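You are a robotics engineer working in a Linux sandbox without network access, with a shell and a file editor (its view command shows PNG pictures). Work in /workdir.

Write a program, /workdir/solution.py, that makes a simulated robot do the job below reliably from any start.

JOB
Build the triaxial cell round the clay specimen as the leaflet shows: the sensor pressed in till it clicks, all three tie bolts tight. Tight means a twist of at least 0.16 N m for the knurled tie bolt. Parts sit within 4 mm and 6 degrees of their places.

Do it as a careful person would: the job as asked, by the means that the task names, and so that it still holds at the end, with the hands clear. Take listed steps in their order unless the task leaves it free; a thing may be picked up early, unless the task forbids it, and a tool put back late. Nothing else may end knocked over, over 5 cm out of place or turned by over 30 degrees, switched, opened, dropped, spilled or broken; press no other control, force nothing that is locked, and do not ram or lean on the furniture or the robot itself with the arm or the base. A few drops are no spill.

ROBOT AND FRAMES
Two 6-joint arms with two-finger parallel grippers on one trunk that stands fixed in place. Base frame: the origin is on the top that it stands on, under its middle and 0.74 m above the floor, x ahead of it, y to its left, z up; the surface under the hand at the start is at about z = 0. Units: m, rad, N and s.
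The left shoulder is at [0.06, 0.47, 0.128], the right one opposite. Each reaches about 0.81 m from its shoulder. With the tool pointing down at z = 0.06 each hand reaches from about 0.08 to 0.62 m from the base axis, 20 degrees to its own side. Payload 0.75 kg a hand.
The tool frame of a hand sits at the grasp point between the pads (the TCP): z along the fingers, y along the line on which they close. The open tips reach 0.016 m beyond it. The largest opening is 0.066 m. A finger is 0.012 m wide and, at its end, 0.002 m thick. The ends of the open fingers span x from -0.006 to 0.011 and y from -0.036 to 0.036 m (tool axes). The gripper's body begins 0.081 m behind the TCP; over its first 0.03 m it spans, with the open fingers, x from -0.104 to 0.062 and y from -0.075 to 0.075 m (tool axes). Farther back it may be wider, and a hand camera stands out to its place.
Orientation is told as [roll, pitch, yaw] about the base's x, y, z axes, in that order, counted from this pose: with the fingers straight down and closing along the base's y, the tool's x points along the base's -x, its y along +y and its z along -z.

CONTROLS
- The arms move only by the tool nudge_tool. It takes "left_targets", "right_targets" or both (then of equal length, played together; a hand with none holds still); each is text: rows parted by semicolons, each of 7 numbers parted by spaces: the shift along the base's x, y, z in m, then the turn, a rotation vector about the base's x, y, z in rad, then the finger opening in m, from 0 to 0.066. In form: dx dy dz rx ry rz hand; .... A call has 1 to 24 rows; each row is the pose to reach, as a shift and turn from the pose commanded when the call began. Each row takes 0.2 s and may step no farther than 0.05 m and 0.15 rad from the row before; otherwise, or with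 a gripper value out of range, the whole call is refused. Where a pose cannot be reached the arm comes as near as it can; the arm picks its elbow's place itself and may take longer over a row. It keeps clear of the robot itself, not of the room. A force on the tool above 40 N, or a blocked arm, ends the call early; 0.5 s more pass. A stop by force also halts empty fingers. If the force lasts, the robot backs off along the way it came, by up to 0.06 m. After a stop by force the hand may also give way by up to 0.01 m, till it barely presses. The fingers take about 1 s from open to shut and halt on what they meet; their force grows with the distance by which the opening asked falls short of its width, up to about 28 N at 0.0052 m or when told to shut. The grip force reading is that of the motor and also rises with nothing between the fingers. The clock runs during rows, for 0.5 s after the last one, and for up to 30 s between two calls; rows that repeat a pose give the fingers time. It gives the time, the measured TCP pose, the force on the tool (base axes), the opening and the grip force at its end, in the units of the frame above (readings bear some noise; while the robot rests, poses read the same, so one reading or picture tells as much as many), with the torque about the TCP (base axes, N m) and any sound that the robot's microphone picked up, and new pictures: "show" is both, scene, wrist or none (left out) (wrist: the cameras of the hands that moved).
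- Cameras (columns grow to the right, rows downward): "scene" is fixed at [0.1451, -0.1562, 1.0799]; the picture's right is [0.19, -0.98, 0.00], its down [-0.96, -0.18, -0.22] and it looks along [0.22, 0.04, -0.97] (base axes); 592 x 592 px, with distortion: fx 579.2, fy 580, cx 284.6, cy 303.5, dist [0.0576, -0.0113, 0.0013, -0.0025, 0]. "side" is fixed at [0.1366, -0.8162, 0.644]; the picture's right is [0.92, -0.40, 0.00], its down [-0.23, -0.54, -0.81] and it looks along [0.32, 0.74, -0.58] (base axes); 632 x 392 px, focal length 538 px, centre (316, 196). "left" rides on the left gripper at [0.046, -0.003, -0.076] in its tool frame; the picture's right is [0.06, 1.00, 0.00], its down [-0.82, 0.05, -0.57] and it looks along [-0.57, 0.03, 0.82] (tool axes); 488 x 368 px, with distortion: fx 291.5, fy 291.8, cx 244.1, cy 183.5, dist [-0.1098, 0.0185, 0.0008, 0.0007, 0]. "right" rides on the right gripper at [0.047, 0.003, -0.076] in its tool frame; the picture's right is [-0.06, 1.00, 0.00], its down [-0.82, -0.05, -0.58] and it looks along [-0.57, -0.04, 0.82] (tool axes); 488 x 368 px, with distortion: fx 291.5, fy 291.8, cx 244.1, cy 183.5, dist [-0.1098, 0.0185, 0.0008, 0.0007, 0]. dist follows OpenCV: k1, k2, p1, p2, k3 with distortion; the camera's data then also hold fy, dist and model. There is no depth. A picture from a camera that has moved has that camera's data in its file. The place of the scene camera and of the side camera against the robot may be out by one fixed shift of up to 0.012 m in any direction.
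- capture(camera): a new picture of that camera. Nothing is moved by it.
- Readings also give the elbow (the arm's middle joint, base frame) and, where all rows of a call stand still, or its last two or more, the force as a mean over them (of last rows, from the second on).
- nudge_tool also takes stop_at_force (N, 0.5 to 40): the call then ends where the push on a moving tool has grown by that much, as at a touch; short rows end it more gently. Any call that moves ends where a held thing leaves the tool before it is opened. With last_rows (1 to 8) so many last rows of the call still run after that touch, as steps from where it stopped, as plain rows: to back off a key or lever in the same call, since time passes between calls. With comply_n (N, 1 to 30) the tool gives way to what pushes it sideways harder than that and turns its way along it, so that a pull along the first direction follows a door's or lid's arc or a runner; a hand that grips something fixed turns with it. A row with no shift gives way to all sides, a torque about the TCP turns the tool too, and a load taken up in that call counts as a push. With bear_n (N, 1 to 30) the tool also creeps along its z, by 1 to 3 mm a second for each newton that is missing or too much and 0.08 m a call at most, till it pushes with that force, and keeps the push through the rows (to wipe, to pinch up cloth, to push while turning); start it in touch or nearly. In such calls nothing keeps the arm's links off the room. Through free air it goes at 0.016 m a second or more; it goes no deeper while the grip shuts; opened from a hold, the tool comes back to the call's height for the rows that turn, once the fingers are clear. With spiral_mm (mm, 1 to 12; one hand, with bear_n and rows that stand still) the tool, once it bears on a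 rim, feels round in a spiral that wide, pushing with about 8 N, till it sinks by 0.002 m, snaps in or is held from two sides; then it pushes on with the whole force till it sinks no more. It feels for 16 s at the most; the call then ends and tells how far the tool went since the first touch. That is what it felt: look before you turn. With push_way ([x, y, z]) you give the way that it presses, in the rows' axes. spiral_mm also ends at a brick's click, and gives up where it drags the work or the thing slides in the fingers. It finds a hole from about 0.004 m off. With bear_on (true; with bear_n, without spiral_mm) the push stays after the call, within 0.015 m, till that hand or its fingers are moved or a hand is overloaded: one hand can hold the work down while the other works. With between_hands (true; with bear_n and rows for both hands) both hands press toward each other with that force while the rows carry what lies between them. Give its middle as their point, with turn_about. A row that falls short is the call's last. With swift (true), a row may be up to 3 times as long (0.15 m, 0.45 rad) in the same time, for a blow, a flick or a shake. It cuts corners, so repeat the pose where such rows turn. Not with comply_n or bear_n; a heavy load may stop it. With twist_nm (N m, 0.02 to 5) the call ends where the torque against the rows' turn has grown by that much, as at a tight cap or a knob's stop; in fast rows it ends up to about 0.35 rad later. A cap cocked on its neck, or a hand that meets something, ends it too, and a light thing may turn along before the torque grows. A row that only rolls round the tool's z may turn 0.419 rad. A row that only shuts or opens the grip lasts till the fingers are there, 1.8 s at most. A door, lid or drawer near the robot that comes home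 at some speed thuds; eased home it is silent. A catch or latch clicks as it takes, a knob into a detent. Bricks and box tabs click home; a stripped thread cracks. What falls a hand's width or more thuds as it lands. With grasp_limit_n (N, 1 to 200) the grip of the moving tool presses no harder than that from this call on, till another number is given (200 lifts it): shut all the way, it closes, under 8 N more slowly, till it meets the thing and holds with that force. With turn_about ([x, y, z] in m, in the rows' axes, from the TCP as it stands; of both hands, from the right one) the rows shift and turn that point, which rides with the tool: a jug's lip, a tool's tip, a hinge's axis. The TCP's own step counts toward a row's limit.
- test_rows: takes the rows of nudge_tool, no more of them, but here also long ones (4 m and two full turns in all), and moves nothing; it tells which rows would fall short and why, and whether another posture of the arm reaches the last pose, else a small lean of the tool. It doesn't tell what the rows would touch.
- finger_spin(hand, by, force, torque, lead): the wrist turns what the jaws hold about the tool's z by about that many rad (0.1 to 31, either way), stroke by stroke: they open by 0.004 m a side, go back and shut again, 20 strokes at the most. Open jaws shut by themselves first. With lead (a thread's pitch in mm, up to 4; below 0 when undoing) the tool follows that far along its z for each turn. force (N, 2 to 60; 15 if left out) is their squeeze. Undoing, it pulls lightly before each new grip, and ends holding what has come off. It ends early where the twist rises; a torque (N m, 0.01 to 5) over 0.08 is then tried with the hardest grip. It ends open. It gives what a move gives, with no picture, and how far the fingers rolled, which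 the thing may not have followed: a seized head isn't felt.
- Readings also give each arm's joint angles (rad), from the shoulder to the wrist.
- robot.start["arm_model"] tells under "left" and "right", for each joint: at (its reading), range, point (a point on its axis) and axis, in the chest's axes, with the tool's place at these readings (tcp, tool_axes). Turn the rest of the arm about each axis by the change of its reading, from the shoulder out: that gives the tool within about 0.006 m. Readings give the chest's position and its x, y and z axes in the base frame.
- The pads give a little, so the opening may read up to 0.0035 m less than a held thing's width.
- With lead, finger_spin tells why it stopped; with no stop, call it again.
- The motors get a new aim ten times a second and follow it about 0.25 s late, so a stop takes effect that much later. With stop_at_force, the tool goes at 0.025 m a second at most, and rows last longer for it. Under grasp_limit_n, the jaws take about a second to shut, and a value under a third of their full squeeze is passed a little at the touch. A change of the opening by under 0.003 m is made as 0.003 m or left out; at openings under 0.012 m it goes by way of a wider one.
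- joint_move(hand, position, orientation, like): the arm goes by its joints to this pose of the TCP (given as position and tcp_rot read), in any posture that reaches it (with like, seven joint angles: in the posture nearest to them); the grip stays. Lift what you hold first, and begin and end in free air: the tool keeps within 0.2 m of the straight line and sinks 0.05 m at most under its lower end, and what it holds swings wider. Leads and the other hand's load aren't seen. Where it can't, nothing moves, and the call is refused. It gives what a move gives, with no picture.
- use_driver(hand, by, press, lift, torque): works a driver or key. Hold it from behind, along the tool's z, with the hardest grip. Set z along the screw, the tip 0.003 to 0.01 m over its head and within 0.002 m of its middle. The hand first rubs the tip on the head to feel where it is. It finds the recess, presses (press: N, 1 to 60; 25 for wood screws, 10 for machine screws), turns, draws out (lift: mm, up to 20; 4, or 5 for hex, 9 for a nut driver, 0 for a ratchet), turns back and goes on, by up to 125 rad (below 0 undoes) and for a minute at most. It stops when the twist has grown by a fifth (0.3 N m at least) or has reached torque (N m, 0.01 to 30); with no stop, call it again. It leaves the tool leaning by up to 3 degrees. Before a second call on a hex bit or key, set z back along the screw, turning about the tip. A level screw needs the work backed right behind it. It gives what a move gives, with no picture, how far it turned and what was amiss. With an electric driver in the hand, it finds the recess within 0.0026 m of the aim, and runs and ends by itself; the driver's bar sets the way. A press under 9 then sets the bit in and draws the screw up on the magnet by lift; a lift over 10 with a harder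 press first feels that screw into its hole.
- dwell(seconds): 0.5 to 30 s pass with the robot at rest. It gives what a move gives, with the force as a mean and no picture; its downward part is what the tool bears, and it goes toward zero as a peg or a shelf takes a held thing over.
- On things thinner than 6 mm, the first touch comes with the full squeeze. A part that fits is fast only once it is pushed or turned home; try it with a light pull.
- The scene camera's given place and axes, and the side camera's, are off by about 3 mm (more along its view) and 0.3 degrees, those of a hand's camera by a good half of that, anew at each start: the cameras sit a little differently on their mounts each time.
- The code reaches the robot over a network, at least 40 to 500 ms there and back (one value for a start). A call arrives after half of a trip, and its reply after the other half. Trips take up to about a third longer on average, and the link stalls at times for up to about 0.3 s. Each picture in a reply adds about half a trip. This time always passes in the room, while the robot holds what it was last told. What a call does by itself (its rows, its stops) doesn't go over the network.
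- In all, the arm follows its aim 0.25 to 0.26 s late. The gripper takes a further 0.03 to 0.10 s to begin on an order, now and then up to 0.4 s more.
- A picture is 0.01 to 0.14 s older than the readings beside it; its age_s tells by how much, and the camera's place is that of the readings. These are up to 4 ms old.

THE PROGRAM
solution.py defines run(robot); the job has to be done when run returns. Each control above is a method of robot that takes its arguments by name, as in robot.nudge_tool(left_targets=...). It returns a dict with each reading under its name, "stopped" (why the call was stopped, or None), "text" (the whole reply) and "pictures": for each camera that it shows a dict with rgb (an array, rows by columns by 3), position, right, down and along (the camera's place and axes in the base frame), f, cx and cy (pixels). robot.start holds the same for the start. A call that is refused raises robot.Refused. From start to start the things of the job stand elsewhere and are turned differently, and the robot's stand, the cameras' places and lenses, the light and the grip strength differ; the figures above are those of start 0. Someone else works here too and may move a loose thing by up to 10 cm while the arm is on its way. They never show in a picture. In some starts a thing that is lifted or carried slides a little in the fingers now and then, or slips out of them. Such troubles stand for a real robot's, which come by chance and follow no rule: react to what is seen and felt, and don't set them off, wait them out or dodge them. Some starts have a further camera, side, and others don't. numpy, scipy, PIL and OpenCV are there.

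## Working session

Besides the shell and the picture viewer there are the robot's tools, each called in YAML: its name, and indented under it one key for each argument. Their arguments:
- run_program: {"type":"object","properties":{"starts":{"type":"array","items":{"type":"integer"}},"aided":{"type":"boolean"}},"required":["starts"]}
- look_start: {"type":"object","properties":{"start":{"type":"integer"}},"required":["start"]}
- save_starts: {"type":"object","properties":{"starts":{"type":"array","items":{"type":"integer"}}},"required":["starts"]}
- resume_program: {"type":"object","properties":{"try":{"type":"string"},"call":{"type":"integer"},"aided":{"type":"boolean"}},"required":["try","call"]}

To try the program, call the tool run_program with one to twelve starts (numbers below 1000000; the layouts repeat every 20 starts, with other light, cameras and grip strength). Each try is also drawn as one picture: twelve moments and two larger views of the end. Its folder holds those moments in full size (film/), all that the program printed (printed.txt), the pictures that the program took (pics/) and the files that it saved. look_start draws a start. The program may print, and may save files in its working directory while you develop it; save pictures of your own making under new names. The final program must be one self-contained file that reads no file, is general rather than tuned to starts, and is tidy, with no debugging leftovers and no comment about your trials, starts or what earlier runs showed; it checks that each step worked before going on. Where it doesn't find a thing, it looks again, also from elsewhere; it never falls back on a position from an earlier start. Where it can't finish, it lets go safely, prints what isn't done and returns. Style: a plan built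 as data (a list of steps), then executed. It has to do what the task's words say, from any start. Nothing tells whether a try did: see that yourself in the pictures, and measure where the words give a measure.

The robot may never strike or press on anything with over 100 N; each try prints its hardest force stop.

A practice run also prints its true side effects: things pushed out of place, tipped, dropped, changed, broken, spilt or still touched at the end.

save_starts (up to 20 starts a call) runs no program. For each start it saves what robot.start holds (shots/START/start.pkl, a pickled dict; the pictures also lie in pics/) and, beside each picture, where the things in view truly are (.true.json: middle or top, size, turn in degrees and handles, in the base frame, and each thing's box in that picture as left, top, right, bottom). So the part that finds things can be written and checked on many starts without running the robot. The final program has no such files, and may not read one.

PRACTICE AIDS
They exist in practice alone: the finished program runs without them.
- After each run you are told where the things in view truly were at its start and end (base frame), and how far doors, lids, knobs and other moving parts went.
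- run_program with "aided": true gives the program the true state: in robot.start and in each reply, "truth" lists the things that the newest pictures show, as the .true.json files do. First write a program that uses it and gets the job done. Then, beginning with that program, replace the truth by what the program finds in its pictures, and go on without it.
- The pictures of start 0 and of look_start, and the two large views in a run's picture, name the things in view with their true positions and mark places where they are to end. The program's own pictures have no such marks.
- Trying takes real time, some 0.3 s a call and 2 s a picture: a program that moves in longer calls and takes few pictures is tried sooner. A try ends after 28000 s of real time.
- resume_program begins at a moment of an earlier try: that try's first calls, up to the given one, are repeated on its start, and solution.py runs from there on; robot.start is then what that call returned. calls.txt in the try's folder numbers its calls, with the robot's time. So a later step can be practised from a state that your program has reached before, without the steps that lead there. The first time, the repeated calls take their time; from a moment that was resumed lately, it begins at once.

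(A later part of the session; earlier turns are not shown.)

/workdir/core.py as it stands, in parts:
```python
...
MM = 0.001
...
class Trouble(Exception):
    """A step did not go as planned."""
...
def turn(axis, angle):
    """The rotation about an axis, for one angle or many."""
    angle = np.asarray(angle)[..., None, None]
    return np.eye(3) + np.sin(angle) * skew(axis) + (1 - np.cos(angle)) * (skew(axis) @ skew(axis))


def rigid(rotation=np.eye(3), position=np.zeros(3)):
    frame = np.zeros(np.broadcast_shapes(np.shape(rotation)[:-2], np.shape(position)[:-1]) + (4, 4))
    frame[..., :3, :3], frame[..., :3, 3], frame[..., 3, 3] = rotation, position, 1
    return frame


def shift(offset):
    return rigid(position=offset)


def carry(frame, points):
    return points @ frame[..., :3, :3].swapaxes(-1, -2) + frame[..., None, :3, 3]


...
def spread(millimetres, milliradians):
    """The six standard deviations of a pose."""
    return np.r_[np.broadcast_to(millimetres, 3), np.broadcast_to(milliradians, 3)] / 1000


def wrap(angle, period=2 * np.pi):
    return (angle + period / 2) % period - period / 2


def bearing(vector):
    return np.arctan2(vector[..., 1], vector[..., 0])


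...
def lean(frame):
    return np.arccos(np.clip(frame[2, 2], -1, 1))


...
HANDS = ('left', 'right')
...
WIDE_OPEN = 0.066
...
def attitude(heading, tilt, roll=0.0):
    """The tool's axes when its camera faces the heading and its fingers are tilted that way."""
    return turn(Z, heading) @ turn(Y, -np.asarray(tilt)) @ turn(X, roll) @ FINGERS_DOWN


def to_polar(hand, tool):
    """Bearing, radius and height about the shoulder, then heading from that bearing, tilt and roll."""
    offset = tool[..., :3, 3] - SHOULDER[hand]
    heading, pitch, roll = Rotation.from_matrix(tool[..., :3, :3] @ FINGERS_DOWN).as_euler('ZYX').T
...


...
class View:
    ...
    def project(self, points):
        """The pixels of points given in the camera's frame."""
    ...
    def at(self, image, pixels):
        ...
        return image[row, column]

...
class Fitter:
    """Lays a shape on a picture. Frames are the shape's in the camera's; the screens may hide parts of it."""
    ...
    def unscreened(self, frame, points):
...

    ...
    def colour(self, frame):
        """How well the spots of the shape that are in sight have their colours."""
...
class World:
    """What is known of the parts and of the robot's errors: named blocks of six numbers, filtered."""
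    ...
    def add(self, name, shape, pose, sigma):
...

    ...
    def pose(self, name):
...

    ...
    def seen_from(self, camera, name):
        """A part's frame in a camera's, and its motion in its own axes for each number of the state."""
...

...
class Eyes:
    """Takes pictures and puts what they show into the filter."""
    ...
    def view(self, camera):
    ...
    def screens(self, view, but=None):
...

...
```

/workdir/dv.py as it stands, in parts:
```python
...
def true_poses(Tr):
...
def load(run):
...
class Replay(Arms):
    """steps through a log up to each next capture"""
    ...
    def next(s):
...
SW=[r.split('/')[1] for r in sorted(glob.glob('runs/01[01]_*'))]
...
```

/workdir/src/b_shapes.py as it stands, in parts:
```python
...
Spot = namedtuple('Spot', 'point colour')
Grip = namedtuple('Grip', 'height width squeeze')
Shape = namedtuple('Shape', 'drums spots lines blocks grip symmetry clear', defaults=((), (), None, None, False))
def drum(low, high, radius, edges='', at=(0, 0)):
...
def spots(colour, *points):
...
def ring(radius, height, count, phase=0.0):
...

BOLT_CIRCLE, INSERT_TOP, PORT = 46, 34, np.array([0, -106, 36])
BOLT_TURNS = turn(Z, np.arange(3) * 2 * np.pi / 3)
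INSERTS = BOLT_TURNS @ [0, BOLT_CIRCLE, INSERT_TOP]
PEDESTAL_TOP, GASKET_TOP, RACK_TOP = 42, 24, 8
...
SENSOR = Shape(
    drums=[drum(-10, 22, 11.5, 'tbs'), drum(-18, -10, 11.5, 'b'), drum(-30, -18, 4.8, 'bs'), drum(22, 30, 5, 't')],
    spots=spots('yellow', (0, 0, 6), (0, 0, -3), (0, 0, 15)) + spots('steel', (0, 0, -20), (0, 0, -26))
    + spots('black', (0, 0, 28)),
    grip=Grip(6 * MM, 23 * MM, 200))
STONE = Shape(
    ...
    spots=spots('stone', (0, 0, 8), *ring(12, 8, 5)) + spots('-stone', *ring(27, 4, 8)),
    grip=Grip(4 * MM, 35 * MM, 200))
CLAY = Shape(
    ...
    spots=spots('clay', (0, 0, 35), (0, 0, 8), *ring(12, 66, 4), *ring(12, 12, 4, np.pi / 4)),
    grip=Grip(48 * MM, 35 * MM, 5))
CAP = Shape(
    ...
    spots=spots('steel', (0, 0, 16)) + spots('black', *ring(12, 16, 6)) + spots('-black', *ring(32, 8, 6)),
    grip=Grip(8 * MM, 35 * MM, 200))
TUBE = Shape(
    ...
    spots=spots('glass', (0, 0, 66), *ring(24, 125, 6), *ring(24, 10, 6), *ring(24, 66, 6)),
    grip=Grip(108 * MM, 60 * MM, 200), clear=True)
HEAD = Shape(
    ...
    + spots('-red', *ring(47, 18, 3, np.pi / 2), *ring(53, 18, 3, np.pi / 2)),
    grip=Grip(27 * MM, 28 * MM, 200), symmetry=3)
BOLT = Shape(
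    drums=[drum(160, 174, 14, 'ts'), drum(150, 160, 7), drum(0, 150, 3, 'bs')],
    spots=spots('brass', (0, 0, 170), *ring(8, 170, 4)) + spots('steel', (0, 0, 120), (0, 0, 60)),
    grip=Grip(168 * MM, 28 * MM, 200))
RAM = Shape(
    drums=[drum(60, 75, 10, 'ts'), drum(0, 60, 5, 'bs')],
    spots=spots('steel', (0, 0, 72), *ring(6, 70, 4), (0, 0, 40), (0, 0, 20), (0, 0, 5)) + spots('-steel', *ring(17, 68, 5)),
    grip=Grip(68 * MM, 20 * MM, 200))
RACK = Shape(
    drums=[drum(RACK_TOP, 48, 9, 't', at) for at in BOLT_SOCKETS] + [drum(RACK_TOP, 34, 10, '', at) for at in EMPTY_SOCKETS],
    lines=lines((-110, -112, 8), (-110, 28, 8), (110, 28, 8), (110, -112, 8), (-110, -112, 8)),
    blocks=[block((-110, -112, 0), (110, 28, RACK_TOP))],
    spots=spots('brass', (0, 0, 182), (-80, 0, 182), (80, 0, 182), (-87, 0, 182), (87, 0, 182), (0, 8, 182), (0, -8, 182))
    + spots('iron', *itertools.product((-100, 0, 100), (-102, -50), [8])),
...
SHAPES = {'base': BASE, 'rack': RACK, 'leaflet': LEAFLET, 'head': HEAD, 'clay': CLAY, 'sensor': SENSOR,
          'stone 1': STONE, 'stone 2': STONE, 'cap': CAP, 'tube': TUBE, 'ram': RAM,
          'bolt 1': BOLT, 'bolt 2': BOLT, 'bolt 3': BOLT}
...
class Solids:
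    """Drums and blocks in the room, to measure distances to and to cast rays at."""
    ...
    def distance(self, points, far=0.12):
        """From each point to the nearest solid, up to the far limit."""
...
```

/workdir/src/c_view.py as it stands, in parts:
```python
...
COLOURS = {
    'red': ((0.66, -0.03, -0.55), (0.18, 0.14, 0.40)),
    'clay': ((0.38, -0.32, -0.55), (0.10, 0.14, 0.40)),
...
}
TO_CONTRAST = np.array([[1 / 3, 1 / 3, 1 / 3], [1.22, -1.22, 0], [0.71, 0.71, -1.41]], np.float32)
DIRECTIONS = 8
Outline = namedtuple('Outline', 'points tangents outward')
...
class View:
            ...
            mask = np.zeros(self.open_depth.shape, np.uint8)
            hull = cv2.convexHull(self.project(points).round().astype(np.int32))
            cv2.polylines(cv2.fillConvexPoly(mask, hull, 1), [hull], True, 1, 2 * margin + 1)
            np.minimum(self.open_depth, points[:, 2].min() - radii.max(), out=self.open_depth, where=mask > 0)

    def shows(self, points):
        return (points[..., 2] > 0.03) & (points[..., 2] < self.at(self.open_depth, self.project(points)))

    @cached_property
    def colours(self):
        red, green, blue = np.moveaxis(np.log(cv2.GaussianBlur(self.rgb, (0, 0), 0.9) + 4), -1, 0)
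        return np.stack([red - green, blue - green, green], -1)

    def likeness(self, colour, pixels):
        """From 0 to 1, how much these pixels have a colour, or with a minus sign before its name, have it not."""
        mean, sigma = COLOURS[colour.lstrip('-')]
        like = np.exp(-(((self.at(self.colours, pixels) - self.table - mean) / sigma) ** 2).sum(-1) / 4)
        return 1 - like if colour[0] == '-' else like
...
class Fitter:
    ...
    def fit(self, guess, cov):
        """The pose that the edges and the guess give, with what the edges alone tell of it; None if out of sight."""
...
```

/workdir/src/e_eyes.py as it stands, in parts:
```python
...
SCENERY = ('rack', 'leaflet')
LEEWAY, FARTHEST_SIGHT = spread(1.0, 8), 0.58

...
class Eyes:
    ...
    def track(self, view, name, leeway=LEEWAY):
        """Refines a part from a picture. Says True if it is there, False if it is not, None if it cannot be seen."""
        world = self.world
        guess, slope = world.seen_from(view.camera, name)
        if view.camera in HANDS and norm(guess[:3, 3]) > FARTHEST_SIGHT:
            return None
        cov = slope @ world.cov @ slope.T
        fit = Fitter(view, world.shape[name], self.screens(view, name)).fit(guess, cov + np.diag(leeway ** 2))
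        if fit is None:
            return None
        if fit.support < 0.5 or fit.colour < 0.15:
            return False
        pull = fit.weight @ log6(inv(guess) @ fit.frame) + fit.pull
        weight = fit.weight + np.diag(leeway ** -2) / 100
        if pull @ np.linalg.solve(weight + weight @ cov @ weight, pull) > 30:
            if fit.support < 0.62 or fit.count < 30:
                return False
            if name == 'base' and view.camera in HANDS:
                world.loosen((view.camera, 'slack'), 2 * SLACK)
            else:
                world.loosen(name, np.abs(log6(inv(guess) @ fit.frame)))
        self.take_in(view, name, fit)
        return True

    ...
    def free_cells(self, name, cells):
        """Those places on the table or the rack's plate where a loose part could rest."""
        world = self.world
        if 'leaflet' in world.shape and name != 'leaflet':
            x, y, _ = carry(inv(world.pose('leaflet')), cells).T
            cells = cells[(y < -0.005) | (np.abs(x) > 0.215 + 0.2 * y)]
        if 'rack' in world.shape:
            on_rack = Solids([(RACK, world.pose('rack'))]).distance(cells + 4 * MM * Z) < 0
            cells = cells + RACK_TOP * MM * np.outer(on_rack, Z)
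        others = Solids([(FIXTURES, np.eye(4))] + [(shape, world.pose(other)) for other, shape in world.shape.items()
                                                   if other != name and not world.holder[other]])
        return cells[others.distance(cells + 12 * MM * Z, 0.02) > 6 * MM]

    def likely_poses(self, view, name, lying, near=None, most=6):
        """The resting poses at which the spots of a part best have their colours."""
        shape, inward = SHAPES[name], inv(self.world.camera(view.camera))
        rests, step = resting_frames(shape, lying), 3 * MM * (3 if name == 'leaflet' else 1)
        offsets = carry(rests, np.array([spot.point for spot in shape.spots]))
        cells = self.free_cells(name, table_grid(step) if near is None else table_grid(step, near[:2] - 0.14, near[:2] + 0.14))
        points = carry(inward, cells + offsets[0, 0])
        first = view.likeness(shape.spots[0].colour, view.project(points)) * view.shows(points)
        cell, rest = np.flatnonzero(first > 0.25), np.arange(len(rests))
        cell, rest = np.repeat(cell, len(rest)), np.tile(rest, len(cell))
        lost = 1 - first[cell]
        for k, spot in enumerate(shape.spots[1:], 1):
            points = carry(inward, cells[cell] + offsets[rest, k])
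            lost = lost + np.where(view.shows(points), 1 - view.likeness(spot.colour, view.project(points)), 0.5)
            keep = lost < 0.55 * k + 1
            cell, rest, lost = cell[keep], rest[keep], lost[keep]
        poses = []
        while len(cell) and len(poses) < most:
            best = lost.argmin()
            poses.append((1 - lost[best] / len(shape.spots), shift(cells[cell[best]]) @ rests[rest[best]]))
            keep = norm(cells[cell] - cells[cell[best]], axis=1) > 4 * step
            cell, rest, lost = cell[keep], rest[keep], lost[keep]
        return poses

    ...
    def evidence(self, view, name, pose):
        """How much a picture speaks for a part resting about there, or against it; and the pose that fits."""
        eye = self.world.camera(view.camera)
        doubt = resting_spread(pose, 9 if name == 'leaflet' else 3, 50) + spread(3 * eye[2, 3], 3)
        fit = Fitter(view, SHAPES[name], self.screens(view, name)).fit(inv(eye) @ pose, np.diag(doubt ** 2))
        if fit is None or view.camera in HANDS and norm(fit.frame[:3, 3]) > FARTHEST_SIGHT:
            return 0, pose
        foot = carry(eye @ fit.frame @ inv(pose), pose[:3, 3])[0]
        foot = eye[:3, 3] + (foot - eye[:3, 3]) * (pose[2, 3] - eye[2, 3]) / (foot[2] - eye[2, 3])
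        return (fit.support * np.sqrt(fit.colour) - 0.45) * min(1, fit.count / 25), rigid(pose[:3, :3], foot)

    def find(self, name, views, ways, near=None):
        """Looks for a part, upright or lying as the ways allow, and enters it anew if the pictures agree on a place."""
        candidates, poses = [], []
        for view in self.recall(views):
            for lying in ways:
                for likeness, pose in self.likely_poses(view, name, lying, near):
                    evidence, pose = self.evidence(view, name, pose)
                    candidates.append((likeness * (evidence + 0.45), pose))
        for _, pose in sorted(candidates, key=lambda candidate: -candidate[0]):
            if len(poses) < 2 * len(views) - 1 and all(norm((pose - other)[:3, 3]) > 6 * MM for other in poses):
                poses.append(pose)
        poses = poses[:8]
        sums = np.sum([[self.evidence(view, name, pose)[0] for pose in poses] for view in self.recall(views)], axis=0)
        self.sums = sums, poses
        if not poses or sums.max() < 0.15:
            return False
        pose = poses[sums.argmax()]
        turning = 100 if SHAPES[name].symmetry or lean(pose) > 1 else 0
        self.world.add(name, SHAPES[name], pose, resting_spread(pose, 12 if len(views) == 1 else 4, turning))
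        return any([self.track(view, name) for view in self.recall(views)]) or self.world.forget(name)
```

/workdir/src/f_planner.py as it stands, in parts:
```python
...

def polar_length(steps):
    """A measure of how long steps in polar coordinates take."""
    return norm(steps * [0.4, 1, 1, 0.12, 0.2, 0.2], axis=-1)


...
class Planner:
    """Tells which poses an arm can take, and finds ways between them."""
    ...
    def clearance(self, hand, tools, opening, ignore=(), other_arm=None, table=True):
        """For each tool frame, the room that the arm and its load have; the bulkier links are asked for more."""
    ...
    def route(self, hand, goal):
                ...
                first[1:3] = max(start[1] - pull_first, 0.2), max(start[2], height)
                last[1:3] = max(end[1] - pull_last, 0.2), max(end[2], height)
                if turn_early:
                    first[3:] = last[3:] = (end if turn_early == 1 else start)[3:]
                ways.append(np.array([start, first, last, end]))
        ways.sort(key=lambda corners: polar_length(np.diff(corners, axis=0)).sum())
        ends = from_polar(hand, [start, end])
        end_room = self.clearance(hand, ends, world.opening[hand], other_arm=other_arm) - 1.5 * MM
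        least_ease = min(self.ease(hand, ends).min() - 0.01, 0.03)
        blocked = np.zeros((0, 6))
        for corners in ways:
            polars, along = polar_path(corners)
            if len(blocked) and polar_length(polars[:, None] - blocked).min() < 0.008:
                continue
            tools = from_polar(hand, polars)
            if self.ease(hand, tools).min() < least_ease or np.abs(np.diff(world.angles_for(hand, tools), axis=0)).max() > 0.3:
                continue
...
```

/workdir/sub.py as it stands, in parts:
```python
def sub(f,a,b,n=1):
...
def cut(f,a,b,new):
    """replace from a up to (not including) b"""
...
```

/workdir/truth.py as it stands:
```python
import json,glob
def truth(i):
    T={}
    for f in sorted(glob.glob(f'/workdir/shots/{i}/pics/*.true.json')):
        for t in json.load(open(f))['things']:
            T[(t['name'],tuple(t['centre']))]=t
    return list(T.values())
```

View /workdir/v/a.png

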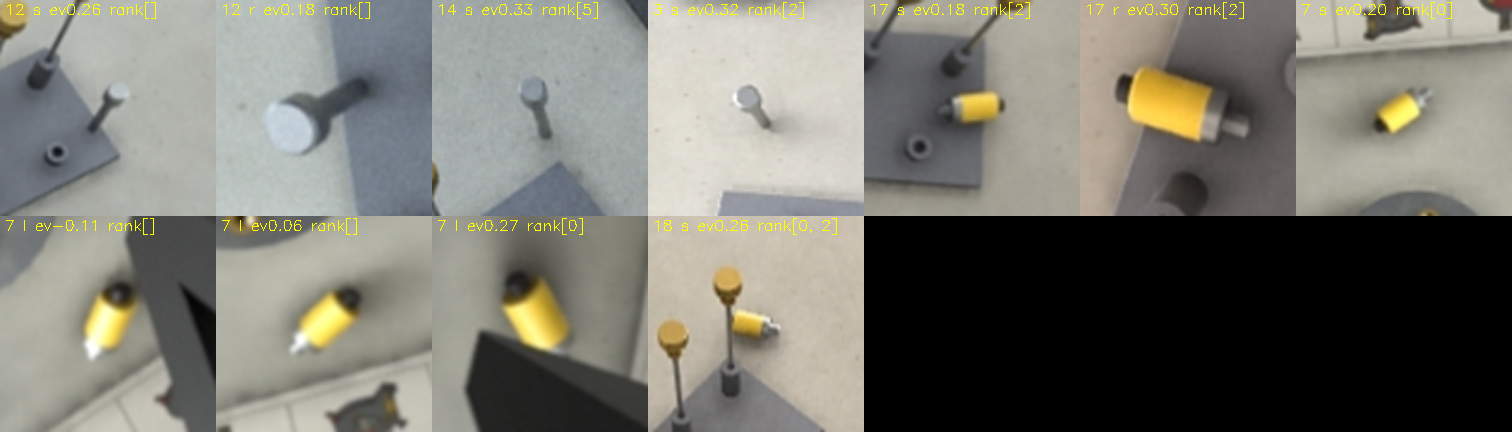

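```bash
cd /workdir && cat > t2.py <<'E'
from dv import *
from collections import defaultdict
C=defaultdict(list)
for run in SW:
    w,VA=pickle.load(open(f'v/{run}.pkl','rb'));a=Replay(run);a.world=w;e=Eyes(w,a);TP=true_poses(truth(int(run.split('t')[-1])))
    while (c:=a.next()):
        v=e.view(c)
        for n in w.shape:
            if n=='ram' and run=='011_start12': continue
            fr=w.seen_from(c,n)[0]
            if c!='scene' and norm(fr[:3,3])>.58: continue
            f=Fitter(v,w.shape[n],e.screens(v,n))
            for s in w.shape[n].spots:
                if s.colour[0]!='-' and f.unscreened(fr,s.point[None])[0]:
                    key=(n.split()[0],s.colour,(s.point[2]>.055) if n=='ram' else '')
                    C[key].append(v.at(v.colours,v.project(carry(fr,s.point)[0]))-v.table)
for k,c in sorted(C.items(),key=str):
    c=np.array(c);p=np.percentile(c,[5,50,95],axis=0)*100;print(k,len(c),' | '.join('%4.0f %4.0f %4.0f'%tuple(p[:,j]) for j in range(3)))
E
python3 t2.py
```

```text
('base', 'brass', '') 877    7   14   16 |  -52  -43  -23 |  -47  -17    9
('base', 'iron', '') 791   -4   -3   -1 |    4    7    9 |  -61  -40    3
('base', 'steel', '') 108   -3   -2   -1 |    5    6    7 |  -25   -2   26
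('bolt', 'brass', '') 577    0   16   18 |  -60  -53   -2 |  -49  -16   32
('bolt', 'steel', '') 317   -5   -2    1 |   -3    2    9 |  -77  -52  -24
('cap', 'black', '') 320   -3   -1    0 |    4    7    8 | -102  -89  -52
('cap', 'steel', '') 51   -4   -2   -1 |    5    6    8 |  -28  -12   11
('clay', 'clay', '') 695   33   38   42 |  -36  -31  -26 | -105  -39  -18
('head', 'brass', '') 128   15   18   26 |  -58  -52  -42 |  -49  -24    4
('head', 'red', '') 263   55   65   78 |   -5   -3   -1 |  -68  -52  -39
('leaflet', 'paper', '') 657   -0    1    2 |   -1    1    2 |   -5   10   27
('rack', 'iron', '') 348   -4   -4   -2 |    6   11   12 |  -42  -32   17
('ram', 'steel', np.False_) 151   -2   -1    0 |   -4   -2    1 |  -66  -44  -27
('ram', 'steel', np.True_) 231   -3   -2   -1 |    1    6    8 |  -35   -8   35
('sensor', 'black', '') 43   -1    3   13 |  -67  -20    3 | -126  -66   28
('sensor', 'steel', '') 79   -3   -2    4 |  -18    5    7 |  -52  -21   12
('sensor', 'yellow', '') 129   -1   10   18 | -104  -81   -3 |  -31   20   37
('stone', 'stone', '') 790   -3    1    3 |   -5   -2    5 |   17   30   37
('tube', 'glass', '') 1298  -14   -9   -4 |    2    6    9 |  -27   -8   21
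```

```bash
cd /workdir && python3 - <<'E'
from sub import *
cut('c_view.py',"    'red': ((0.66","}\nTO_CONTRAST","""    'red': ((0.65, -0.03, -0.52), (0.16, 0.10, 0.35)),
    'clay': ((0.38, -0.31, -0.50), (0.09, 0.12, 0.40)),
    'brass': ((0.16, -0.48, -0.18), (0.08, 0.18, 0.40)),
    'yellow': ((0.10, -0.85, 0.15), (0.09, 0.30, 0.26)),
    'stone': ((0.01, -0.02, 0.30), (0.04, 0.06, 0.11)),
    'black': ((-0.01, 0.06, -0.92), (0.06, 0.09, 0.28)),
    'iron': ((-0.03, 0.08, -0.42), (0.045, 0.06, 0.24)),
    'steel': ((-0.02, 0.06, -0.06), (0.035, 0.035, 0.30)),
    'shaft': ((-0.01, 0.0, -0.50), (0.045, 0.06, 0.20)),
    'glass': ((-0.09, 0.06, -0.05), (0.05, 0.04, 0.20)),
    'paper': ((0.01, 0.0, 0.18), (0.04, 0.05, 0.14)),
""")
sub('b_shapes.py',"spots=spots('steel', (0, 0, 72), *ring(6, 70, 4), (0, 0, 40), (0, 0, 20), (0, 0, 5)) + spots('-steel', *ring(17, 68, 5)),",
"spots=spots('steel', (0, 0, 75), *ring(5, 75, 3)) + spots('shaft', (0, 0, 42), (0, 0, 30), (0, 0, 18), (0, 0, 5))\n    + spots('-shaft', *ring(13, 25, 6)),")
sub('b_shapes.py',"+ spots('steel', (0, 0, 120), (0, 0, 60))","+ spots('shaft', (0, 0, 120), (0, 0, 60))")
sub('b_shapes.py',"drum(22, 30, 5, 't')]","drum(22, 29, 6.5, 'ts')]")
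sub('b_shapes.py',"spots('black', (0, 0, 28))","spots('black', (0, 0, 27))")
sub('b_shapes.py',"Grip = namedtuple('Grip', 'height width squeeze')","Grip = namedtuple('Grip', 'height floor width squeeze')       # the fingertips have to stay above the floor")
sub('b_shapes.py',"grip=Grip(6 * MM, 23 * MM, 200)","grip=Grip(6 * MM, -18 * MM, 23 * MM, HARDEST)")
sub('b_shapes.py',"grip=Grip(4 * MM, 35 * MM, 200)","grip=Grip(4 * MM, 0, 35 * MM, HARDEST)")
sub('b_shapes.py',"grip=Grip(48 * MM, 35 * MM, 5)","grip=Grip(52 * MM, 0, 35 * MM, 4)")
sub('b_shapes.py',"grip=Grip(8 * MM, 35 * MM, 200)","grip=Grip(10 * MM, 0, 35 * MM, HARDEST)")
sub('b_shapes.py',"grip=Grip(108 * MM, 60 * MM, 200)","grip=Grip(112 * MM, 0, 60 * MM, HARDEST)")
sub('b_shapes.py',"grip=Grip(27 * MM, 28 * MM, 200)","grip=Grip(27 * MM, 19 * MM, 28 * MM, HARDEST)")
sub('b_shapes.py',"grip=Grip(168 * MM, 28 * MM, 200)","grip=Grip(167 * MM, 155 * MM, 28 * MM, HARDEST)")
sub('b_shapes.py',"grip=Grip(68 * MM, 20 * MM, 200)","grip=Grip(68 * MM, 55 * MM, 20 * MM, HARDEST)")
sub('b_shapes.py',"BOLT_CIRCLE, INSERT_TOP","HARDEST = 200\nBOLT_CIRCLE, INSERT_TOP",2) if 0 else None
sub('b_shapes.py',"BOLT_CIRCLE, INSERT_TOP, PORT = 46","HARDEST = 200\nBOLT_CIRCLE, INSERT_TOP, PORT = 46")
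sub('e_eyes.py','''            on_rack = Solids([(RACK, world.pose('rack'))]).distance(cells + 4 * MM * Z) < 0
            cells = cells + RACK_TOP * MM * np.outer(on_rack, Z)''','''            on_rack = Solids([(RACK, world.pose('rack'))]).distance(cells + 4 * MM * Z) < 6 * MM
            cells = np.vstack([cells, cells[on_rack] + RACK_TOP * MM * Z])''')
sub('e_eyes.py',"near=None, most=6):","near=None, most=15):")
sub('e_eyes.py',"poses = poses[:8]\n","")
sub('e_eyes.py',"                sums = np.sum","        sums = np.sum")
sub('e_eyes.py',"if len(poses) < 2 * len(views) - 1 and all(norm((pose - other)[:3, 3]) > 6 * MM for other in poses):","if len(poses) < 12 and all(norm((pose - other)[:3, 3]) > 7 * MM for other in poses):")
sub('e_eyes.py',"sums.max() < 0.15","sums.max() < 0.1")
sub('e_eyes.py',"""        points = carry(inward, cells + offsets[0, 0])
        first = view.likeness(shape.spots[0].colour, view.project(points)) * view.shows(points)
""","""        points = carry(inward, cells + offsets[0, 0])
        first = view.likeness(shape.spots[0].colour, view.project(points)) * view.shows(points) * view.resolves(points)
""")
sub('e_eyes.py',"if view.camera in HANDS and norm(guess[:3, 3]) > FARTHEST_SIGHT:","if not view.resolves(guess[:3, 3]):")
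sub('e_eyes.py',"if fit is None or view.camera in HANDS and norm(fit.frame[:3, 3]) > FARTHEST_SIGHT:","if fit is None or not view.resolves(fit.frame[:3, 3]):")
sub('e_eyes.py',"LEEWAY, FARTHEST_SIGHT = spread(1.0, 8), 0.58","LEEWAY = spread(1.0, 8)")
sub('c_view.py','''    @cached_property
    def colours''','''    def resolves(self, points):
        """From afar a hand's camera looks too flatly over the table to be trusted."""
        return norm(points, axis=-1) < (0.58 if self.camera in HANDS else np.inf)

    @cached_property
    def colours''')
sub('f_planner.py','''        least_ease =''','''        if end_room[1] < 0:
            raise Trouble(f'the {hand} arm has no room there')
        least_ease =''')
E
cat >> src/f_planner.py <<'E'

    def grasps(self, name, pose):
        """Tool frames in a part's frame, by tilt and by spin about its axis."""
        grip, upright = self.world.shape[name].grip, lean(pose) < 0.5
        tilts, spins = np.meshgrid(GRASP_TILTS, GRASP_SPINS + (0 if upright else bearing(pose[2])), indexing='ij')
        lowest = grip.floor + TIP_GAP + 6.2 * MM * (np.cos(tilts) + np.abs(np.sin(tilts)))
        heights = np.maximum(grip.height, lowest if upright else grip.height + 0 * tilts)
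        return rigid(attitude(spins, tilts), heights[..., None] * Z) @ shift(-PAD * Z)

    def bother(self, hand, name, tools, offsets, opening):
        """What speaks against gripping a part with these tool frames, backing off from there and moving by the offsets."""
        stages = np.array([tools, tools @ shift(-0.035 * Z), tools @ shift(-STAND_OFF * Z)] + [shift(way) @ tools for way in offsets])
        ease = self.ease(hand, stages).min(0)
        cost = np.full(ease.shape, np.inf)
        able = (ease > 0.02) & (np.abs(tools[..., 2, 1]) < 0.12) & (tools[..., 2, 2] < -0.2)
        if able.any():
            room = self.clearance(hand, stages[:, able], opening, ignore=[name], table=False).min(0)
            polars = to_polar(hand, tools[able])
            cost[able] = np.where(room > 2 * MM, 0, np.inf) + 3 * np.exp(-room / 0.007) + 2 * np.exp(-ease[able] / 0.08) \
                + polars[:, 4] ** 2 + 0.03 * polars[:, 3] ** 2
        return cost

    def choose(self, name, pose, seat, approach, hands=HANDS):
        """The best way to take a part from a pose to its seat, or to the same seat turned as its symmetry allows."""
        shape, grasps = self.world.shape[name], self.grasps(name, pose)
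        turns = (GRASP_SPINS - GRASP_SPINS[:, None])
        allowed = np.abs(wrap(turns, 2 * np.pi / (1 if lean(seat) > 0.5 else shape.symmetry or 36))) < 0.01
        choices = []
        for hand in hands:
            taking = self.bother(hand, name, pose @ grasps, [LIFT * Z], approach_opening(shape))
            placing = self.bother(hand, name, seat @ grasps, approach, release_opening(shape))
            cost = np.where(allowed, taking[:, :, None] + placing[:, None, :], np.inf)
            tilt, first, last = np.unravel_index(cost.argmin(), cost.shape)
            choices.append(Choice(cost.min(), hand, grasps[tilt, first], turns[first, last]))
        return min(choices, key=lambda choice: choice.cost)
E
python3 - <<'E'
from sub import *
sub('f_planner.py','''

def polar_length''','''GRASP_TILTS, GRASP_SPINS = np.radians(np.arange(-90, 91, 7.5)), np.radians(np.arange(0, 360, 10))
PAD, TIP_GAP, STAND_OFF, LIFT = 10 * MM, 1.5 * MM, 70 * MM, 50 * MM
Choice = namedtuple('Choice', 'cost hand grasp turn')


def approach_opening(shape):
    return min(shape.grip.width + 22 * MM, WIDE_OPEN)


def release_opening(shape):
    return min(shape.grip.width + 14 * MM, WIDE_OPEN)


def polar_length''')
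E
python3 build.py; (python3 t.py 0 2 > v/o1.txt 2>&1 & python3 t.py 1 2 > v/o2.txt 2>&1; wait); cat v/o1.txt v/o2.txt | cut -c1-150
cat > t3.py <<'E'
from dv import *
import sys
SEAT={'sensor':([0,-106,54],[[0,0,25]]),'stone 1':([0,0,42],[[0,0,15]]),'clay':([0,0,50],[[0,0,15]]),'stone 2':([0,0,120],[[0,0,15]]),'cap':([0,0,128],[[0,0,15]]),'tube':([0,0,24],[[0,0,65],[0,0,130]]),'head':([0,0,150],[[0,0,20]])}
for k in range(3): SEAT[f'bolt {k+1}']=(INSERTS[k]*[1,1,0]+[0,0,30],[[0,0,10],INSERTS[k]*[.6,.6,0]+[0,0,10]])
SEAT['ram']=([0,0,144],[[0,0,52]])
for i in range(int(sys.argv[1]),20,2):
    st=pickle.load(open(f'shots/{i}/start.pkl','rb'));w=World(st);p=Planner(w);TP=true_poses(truth(i));o=[];t=time.time()
    for n,M in TP.items(): w.add(n,SHAPES[n],M,spread(1,1))
    for n,(s,ap) in SEAT.items():
        if n not in TP: continue
        B=TP['base'];seat=B@shift(np.array(s)*MM);c=p.choose(n,TP[n],seat,np.array(ap)*MM@B[:3,:3].T)
        tl=seat@rigid(turn(Z,c.turn))@c.grasp;P=np.degrees(to_polar(c.hand,tl)[3:5])
        o.append('%s:%s'%(n[:2],'%s%.1f/%.0f/%.0f'%(c.hand[0].upper(),c.cost,P[1],P[0]) if c.cost<99 else 'XXX'));w.value[n]=seat
    print(i,'%.0fs'%(time.time()-t),' '.join(o))
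E
(python3 t3.py 0 > v/o1.txt 2>&1 & python3 t3.py 1 > v/o2.txt 2>&1; wait); cat v/o1.txt v/o2.txt
```

```text
010_start0 11 1 9s ['tube 1.9* 1.6 -1.8 -2.0', 'ram 2.3* 2.1 0.0 -0.3']
     | rms 0.56 bolt 3(-1 2) yaw ba -0.1 he 0.2 se 0.4
011_start1 11 1 7s ['tube 0.7* 0.7* 0.0 -1.5', 'ram 2.9* 2.6 0.0 -0.1']
     | rms 0.65 bolt 1(-2 1) yaw ba 0.4 he 0.1 se -1.7
011_start13 12 1 10s ['tube 1.6* 1.5* 1.5* 1.1', 'ram 2.9* 1.7 -0.1 -0.3']
     | rms 1.22 bolt 2(1 -2) head(-1 1) sensor(-0 -2) cap(-1 2) tube(2 2) ram(2 0) yaw ba -0.2 he -0.1 se 0.0
011_start15 11 1 8s ['tube 0.9* 0.3 -0.7 -0.8', 'ram 0.9* 0.9* 0.6* 0.3']
     | rms 0.78  yaw ba -0.4 he 0.2 se 0.0
011_start18 11 1 9s ['tube 1.5* 0.7 -0.3 -1.1', 'ram 2.3* 1.6 0.0 -0.3']
     | rms 1.38 sensor(-1 6) yaw ba 0.1 he 0.5 se 6.9
011_start8 11 1 8s ['tube 1.0* 0.1 0.0 0.0', 'ram 0.1* 0.0 0.0 -0.3']
     | rms 1.07 bolt 3(-1 1) ram(1 3) yaw ba 0.4 he -0.0 se -0.2
010_start7 11 1 8s ['tube 1.4* 1.2* 0.9 -1.0', 'ram 1.5* 1.3 1.2* 0.0']
    st2+1-1 | rms 0.45  yaw ba -0.6 he -0.1 se -0.5
011_start12 12 1 8s ['tube 1.6* 1.6 1.5* 1.4', 'ram 0.4* 0.4* 0.0 -0.3']
     | rms 0.95 ram(2 -3) yaw ba -0.1 he -0.2 se 0.1
011_start14 11 1 8s ['tube 1.0* 0.9 0.9* 0.5', 'ram 0.6 -0.3 -0.3 -0.6']
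     | rms 0.66 bolt 2(-2 -0) yaw ba 0.1 he 0.4 se -0.4
011_start17 12 1 7s ['MISS sensor[ -8.   0.   0.   0. -33. -20. -28. -24. -32. -40. -27. -30.]', 'tube 1.2* 1.1* 1.1* 1.0', 'ram 1.9* -0.2 -0.5 -0.7']
     | rms 0.39  yaw ba 0.0 he 0.4
011_start3 12 1 8s ['tube 1.2 1.1 1.0* 1.0*', 'ram 0.4* 0.4 0.2 -0.1']
     | rms 0.70  yaw ba 0.4 he 0.3 se -2.4
011_start9 12 1 8s ['tube 1.1* 1.1* 1.1 1.1', 'ram 2.8* 2.5* -0.4 -0.5']
     | rms 0.56  yaw ba -0.3 he -0.1 se 1.2
<sys>:0: UserWarning: Gimbal lock detected. Setting third angle to zero since it is not possible to uniquely determine all angles.
0 6s se:R1.7/60/-33 st:R1.2/-8/55 cl:L1.3/45/3 st:R1.0/7/-5 ca:L2.7/45/3 tu:R0.9/30/-5 he:L2.2/52/3 bo:R0.2/7/29 bo:R0.5/22/-4 bo:R0.4/15/-50 ra:R0.6/15/15
2 6s se:R1.7/52/39 st:R1.1/7/-5 cl:R0.1/7/-5 st:R1.1/7/-5 ca:R1.4/23/-5 tu:L1.6/45/-3 he:L1.3/38/7 bo:R0.8/30/-12 bo:R0.7/22/41 bo:R0.2/7/7 ra:R0.8/22/5
4 8s se:R1.9/68/-43 st:R1.2/7/-1 cl:L0.5/22/2 st:R1.1/-7/49 ca:R1.8/-23/89 tu:R0.6/22/-1 he:L1.3/30/2 bo:R0.2/7/-27 bo:R0.2/8/44 bo:R0.1/-0/-0 ra:R0.9/-8/-141
6 5s se:XXX st:R1.4/15/-4 cl:L0.4/22/3 st:L1.5/22/3 ca:L1.6/22/3 tu:R1.2/37/-4 he:L1.0/30/3 bo:R1.5/37/3 bo:R0.5/22/5 bo:R1.2/38/-30 ra:R1.3/37/-4
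8 10s se:R2.7/68/-32 st:L1.0/7/-2 cl:L0.2/15/-2 st:L1.2/15/-2 ca:L1.7/-22/128 tu:L0.7/22/-2 he:L0.6/15/-2 bo:R0.1/-0/19 bo:R0.2/7/-2 bo:R0.2/-0/70 ra:R0.5/7/5
10 8s se:R1.9/68/49 st:R1.1/7/-1 cl:L0.5/22/2 st:L1.7/30/2 ca:R1.0/-0/-1 tu:R0.5/15/-1 he:L1.2/30/2 bo:R0.2/7/-27 bo:R0.2/8/44 bo:R0.1/-0/-0 ra:R0.5/8/-21
12 8s se:R2.3/67/37 st:R1.0/7/-2 cl:R0.1/7/-2 st:L1.4/22/-5 ca:R0.9/-0/-2 tu:L1.2/38/-5 he:L1.0/30/-15 bo:R0.2/7/-28 bo:R0.2/7/43 bo:R0.1/-0/-2 ra:R0.5/7/-23
14 10s se:R3.5/-60/-168 st:R1.2/7/-0 cl:L0.1/-0/-2 st:R1.0/-0/-0 ca:L0.9/-0/-2 tu:L0.4/7/-2 he:L0.4/7/8 bo:R0.2/7/-66 bo:R0.2/-0/24 bo:R0.3/15/2 ra:R0.5/8/10
16 8s se:R1.8/-52/87 st:R1.3/-8/-1 cl:R0.3/22/-1 st:L1.6/22/1 ca:L1.6/30/1 tu:R0.5/15/-1 he:L1.0/30/-9 bo:R0.3/15/-27 bo:R0.3/8/34 bo:R0.1/-0/-0 ra:R0.6/8/-21
18 9s se:R2.4/60/63 st:R1.3/-8/-4 cl:R0.0/-0/-4 st:L1.7/-23/121 ca:L1.1/15/1 tu:L0.7/22/1 he:L0.6/15/1 bo:R0.2/-0/-2 bo:R0.2/-0/-20 bo:R0.2/-0/50 ra:R0.5/-0/-14
<sys>:0: UserWarning: Gimbal lock detected. Setting third angle to zero since it is not possible to uniquely determine all angles.
1 7s se:XXX st:L1.8/30/3 cl:R0.4/7/3 st:L1.3/15/3 ca:R1.5/-15/123 tu:R0.9/30/3 he:L0.7/22/3 bo:R0.5/22/-14 bo:R0.5/22/39 bo:R0.2/7/4 ra:R1.2/30/-7
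3 8s se:XXX st:R1.0/-0/-5 cl:L0.6/30/4 st:L1.8/30/4 ca:R1.2/15/-5 tu:L1.6/45/4 he:L1.3/37/-16 bo:R0.3/15/-31 bo:R0.3/15/41 bo:R0.2/-0/-4 ra:R0.6/8/-25
5 8s se:XXX st:L1.2/15/-2 cl:L0.2/15/-2 st:R1.2/15/3 ca:L1.6/-22/148 tu:L0.9/30/-2 he:L0.7/22/-12 bo:R0.3/15/-23 bo:R0.3/15/29 bo:R0.2/7/4 ra:R0.6/15/-27
7 8s se:L1.8/-52/-81 st:L1.2/7/-0 cl:L0.2/15/-0 st:R1.2/-8/-117 ca:L1.5/-15/150 tu:L0.8/22/-0 he:L0.7/15/-0 bo:R0.5/15/-33 bo:R0.5/22/20 bo:R0.2/7/1 ra:R0.6/15/13
9 8s se:R1.9/68/41 st:R1.1/7/0 cl:L0.6/30/-1 st:R1.0/-0/0 ca:R0.9/-0/0 tu:L1.6/45/-1 he:L1.4/38/9 bo:R0.3/15/-26 bo:R0.3/15/36 bo:R0.2/-0/1 ra:R0.6/7/-20
11 9s se:XXX st:R1.0/-0/1 cl:R1.0/37/31 st:L1.4/22/1 ca:L1.4/22/1 tu:L1.2/38/1 he:L1.0/30/21 bo:R0.2/7/-25 bo:R0.2/7/46 bo:R0.1/-0/2 ra:R0.8/-8/101
13 9s se:XXX st:R1.0/7/-4 cl:R0.0/-0/-4 st:R1.2/-8/66 ca:L1.1/15/0 tu:R0.7/22/-4 he:L0.6/15/0 bo:R0.3/15/-40 bo:R0.3/15/32 bo:R0.2/-0/-5 ra:R0.6/7/-4
15 8s se:R1.7/-45/-93 st:R1.0/-0/-2 cl:L0.0/-0/-1 st:L1.0/-0/-1 ca:L0.9/-0/-1 tu:R0.4/7/-2 he:L0.4/7/9 bo:R0.3/15/-38 bo:R0.3/15/34 bo:R0.2/-0/-2 ra:R0.6/15/28
17 8s se:R3.5/45/-36 st:R1.4/22/1 cl:R0.0/-0/1 st:R1.1/7/1 ca:R1.0/-0/1 tu:L1.6/45/1 he:L1.3/37/-9 bo:R0.2/7/25 bo:R0.3/15/3 bo:R0.2/7/-64 ra:R0.5/7/11
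19 5s se:XXX st:L1.4/23/-2 cl:L0.6/30/-2 st:L1.7/30/-2 ca:R1.4/22/-2 tu:L1.6/45/-2 he:L1.3/38/-2 bo:R0.8/30/-19 bo:R0.8/30/34 bo:R0.3/15/-1 ra:R1.0/22/-2
```

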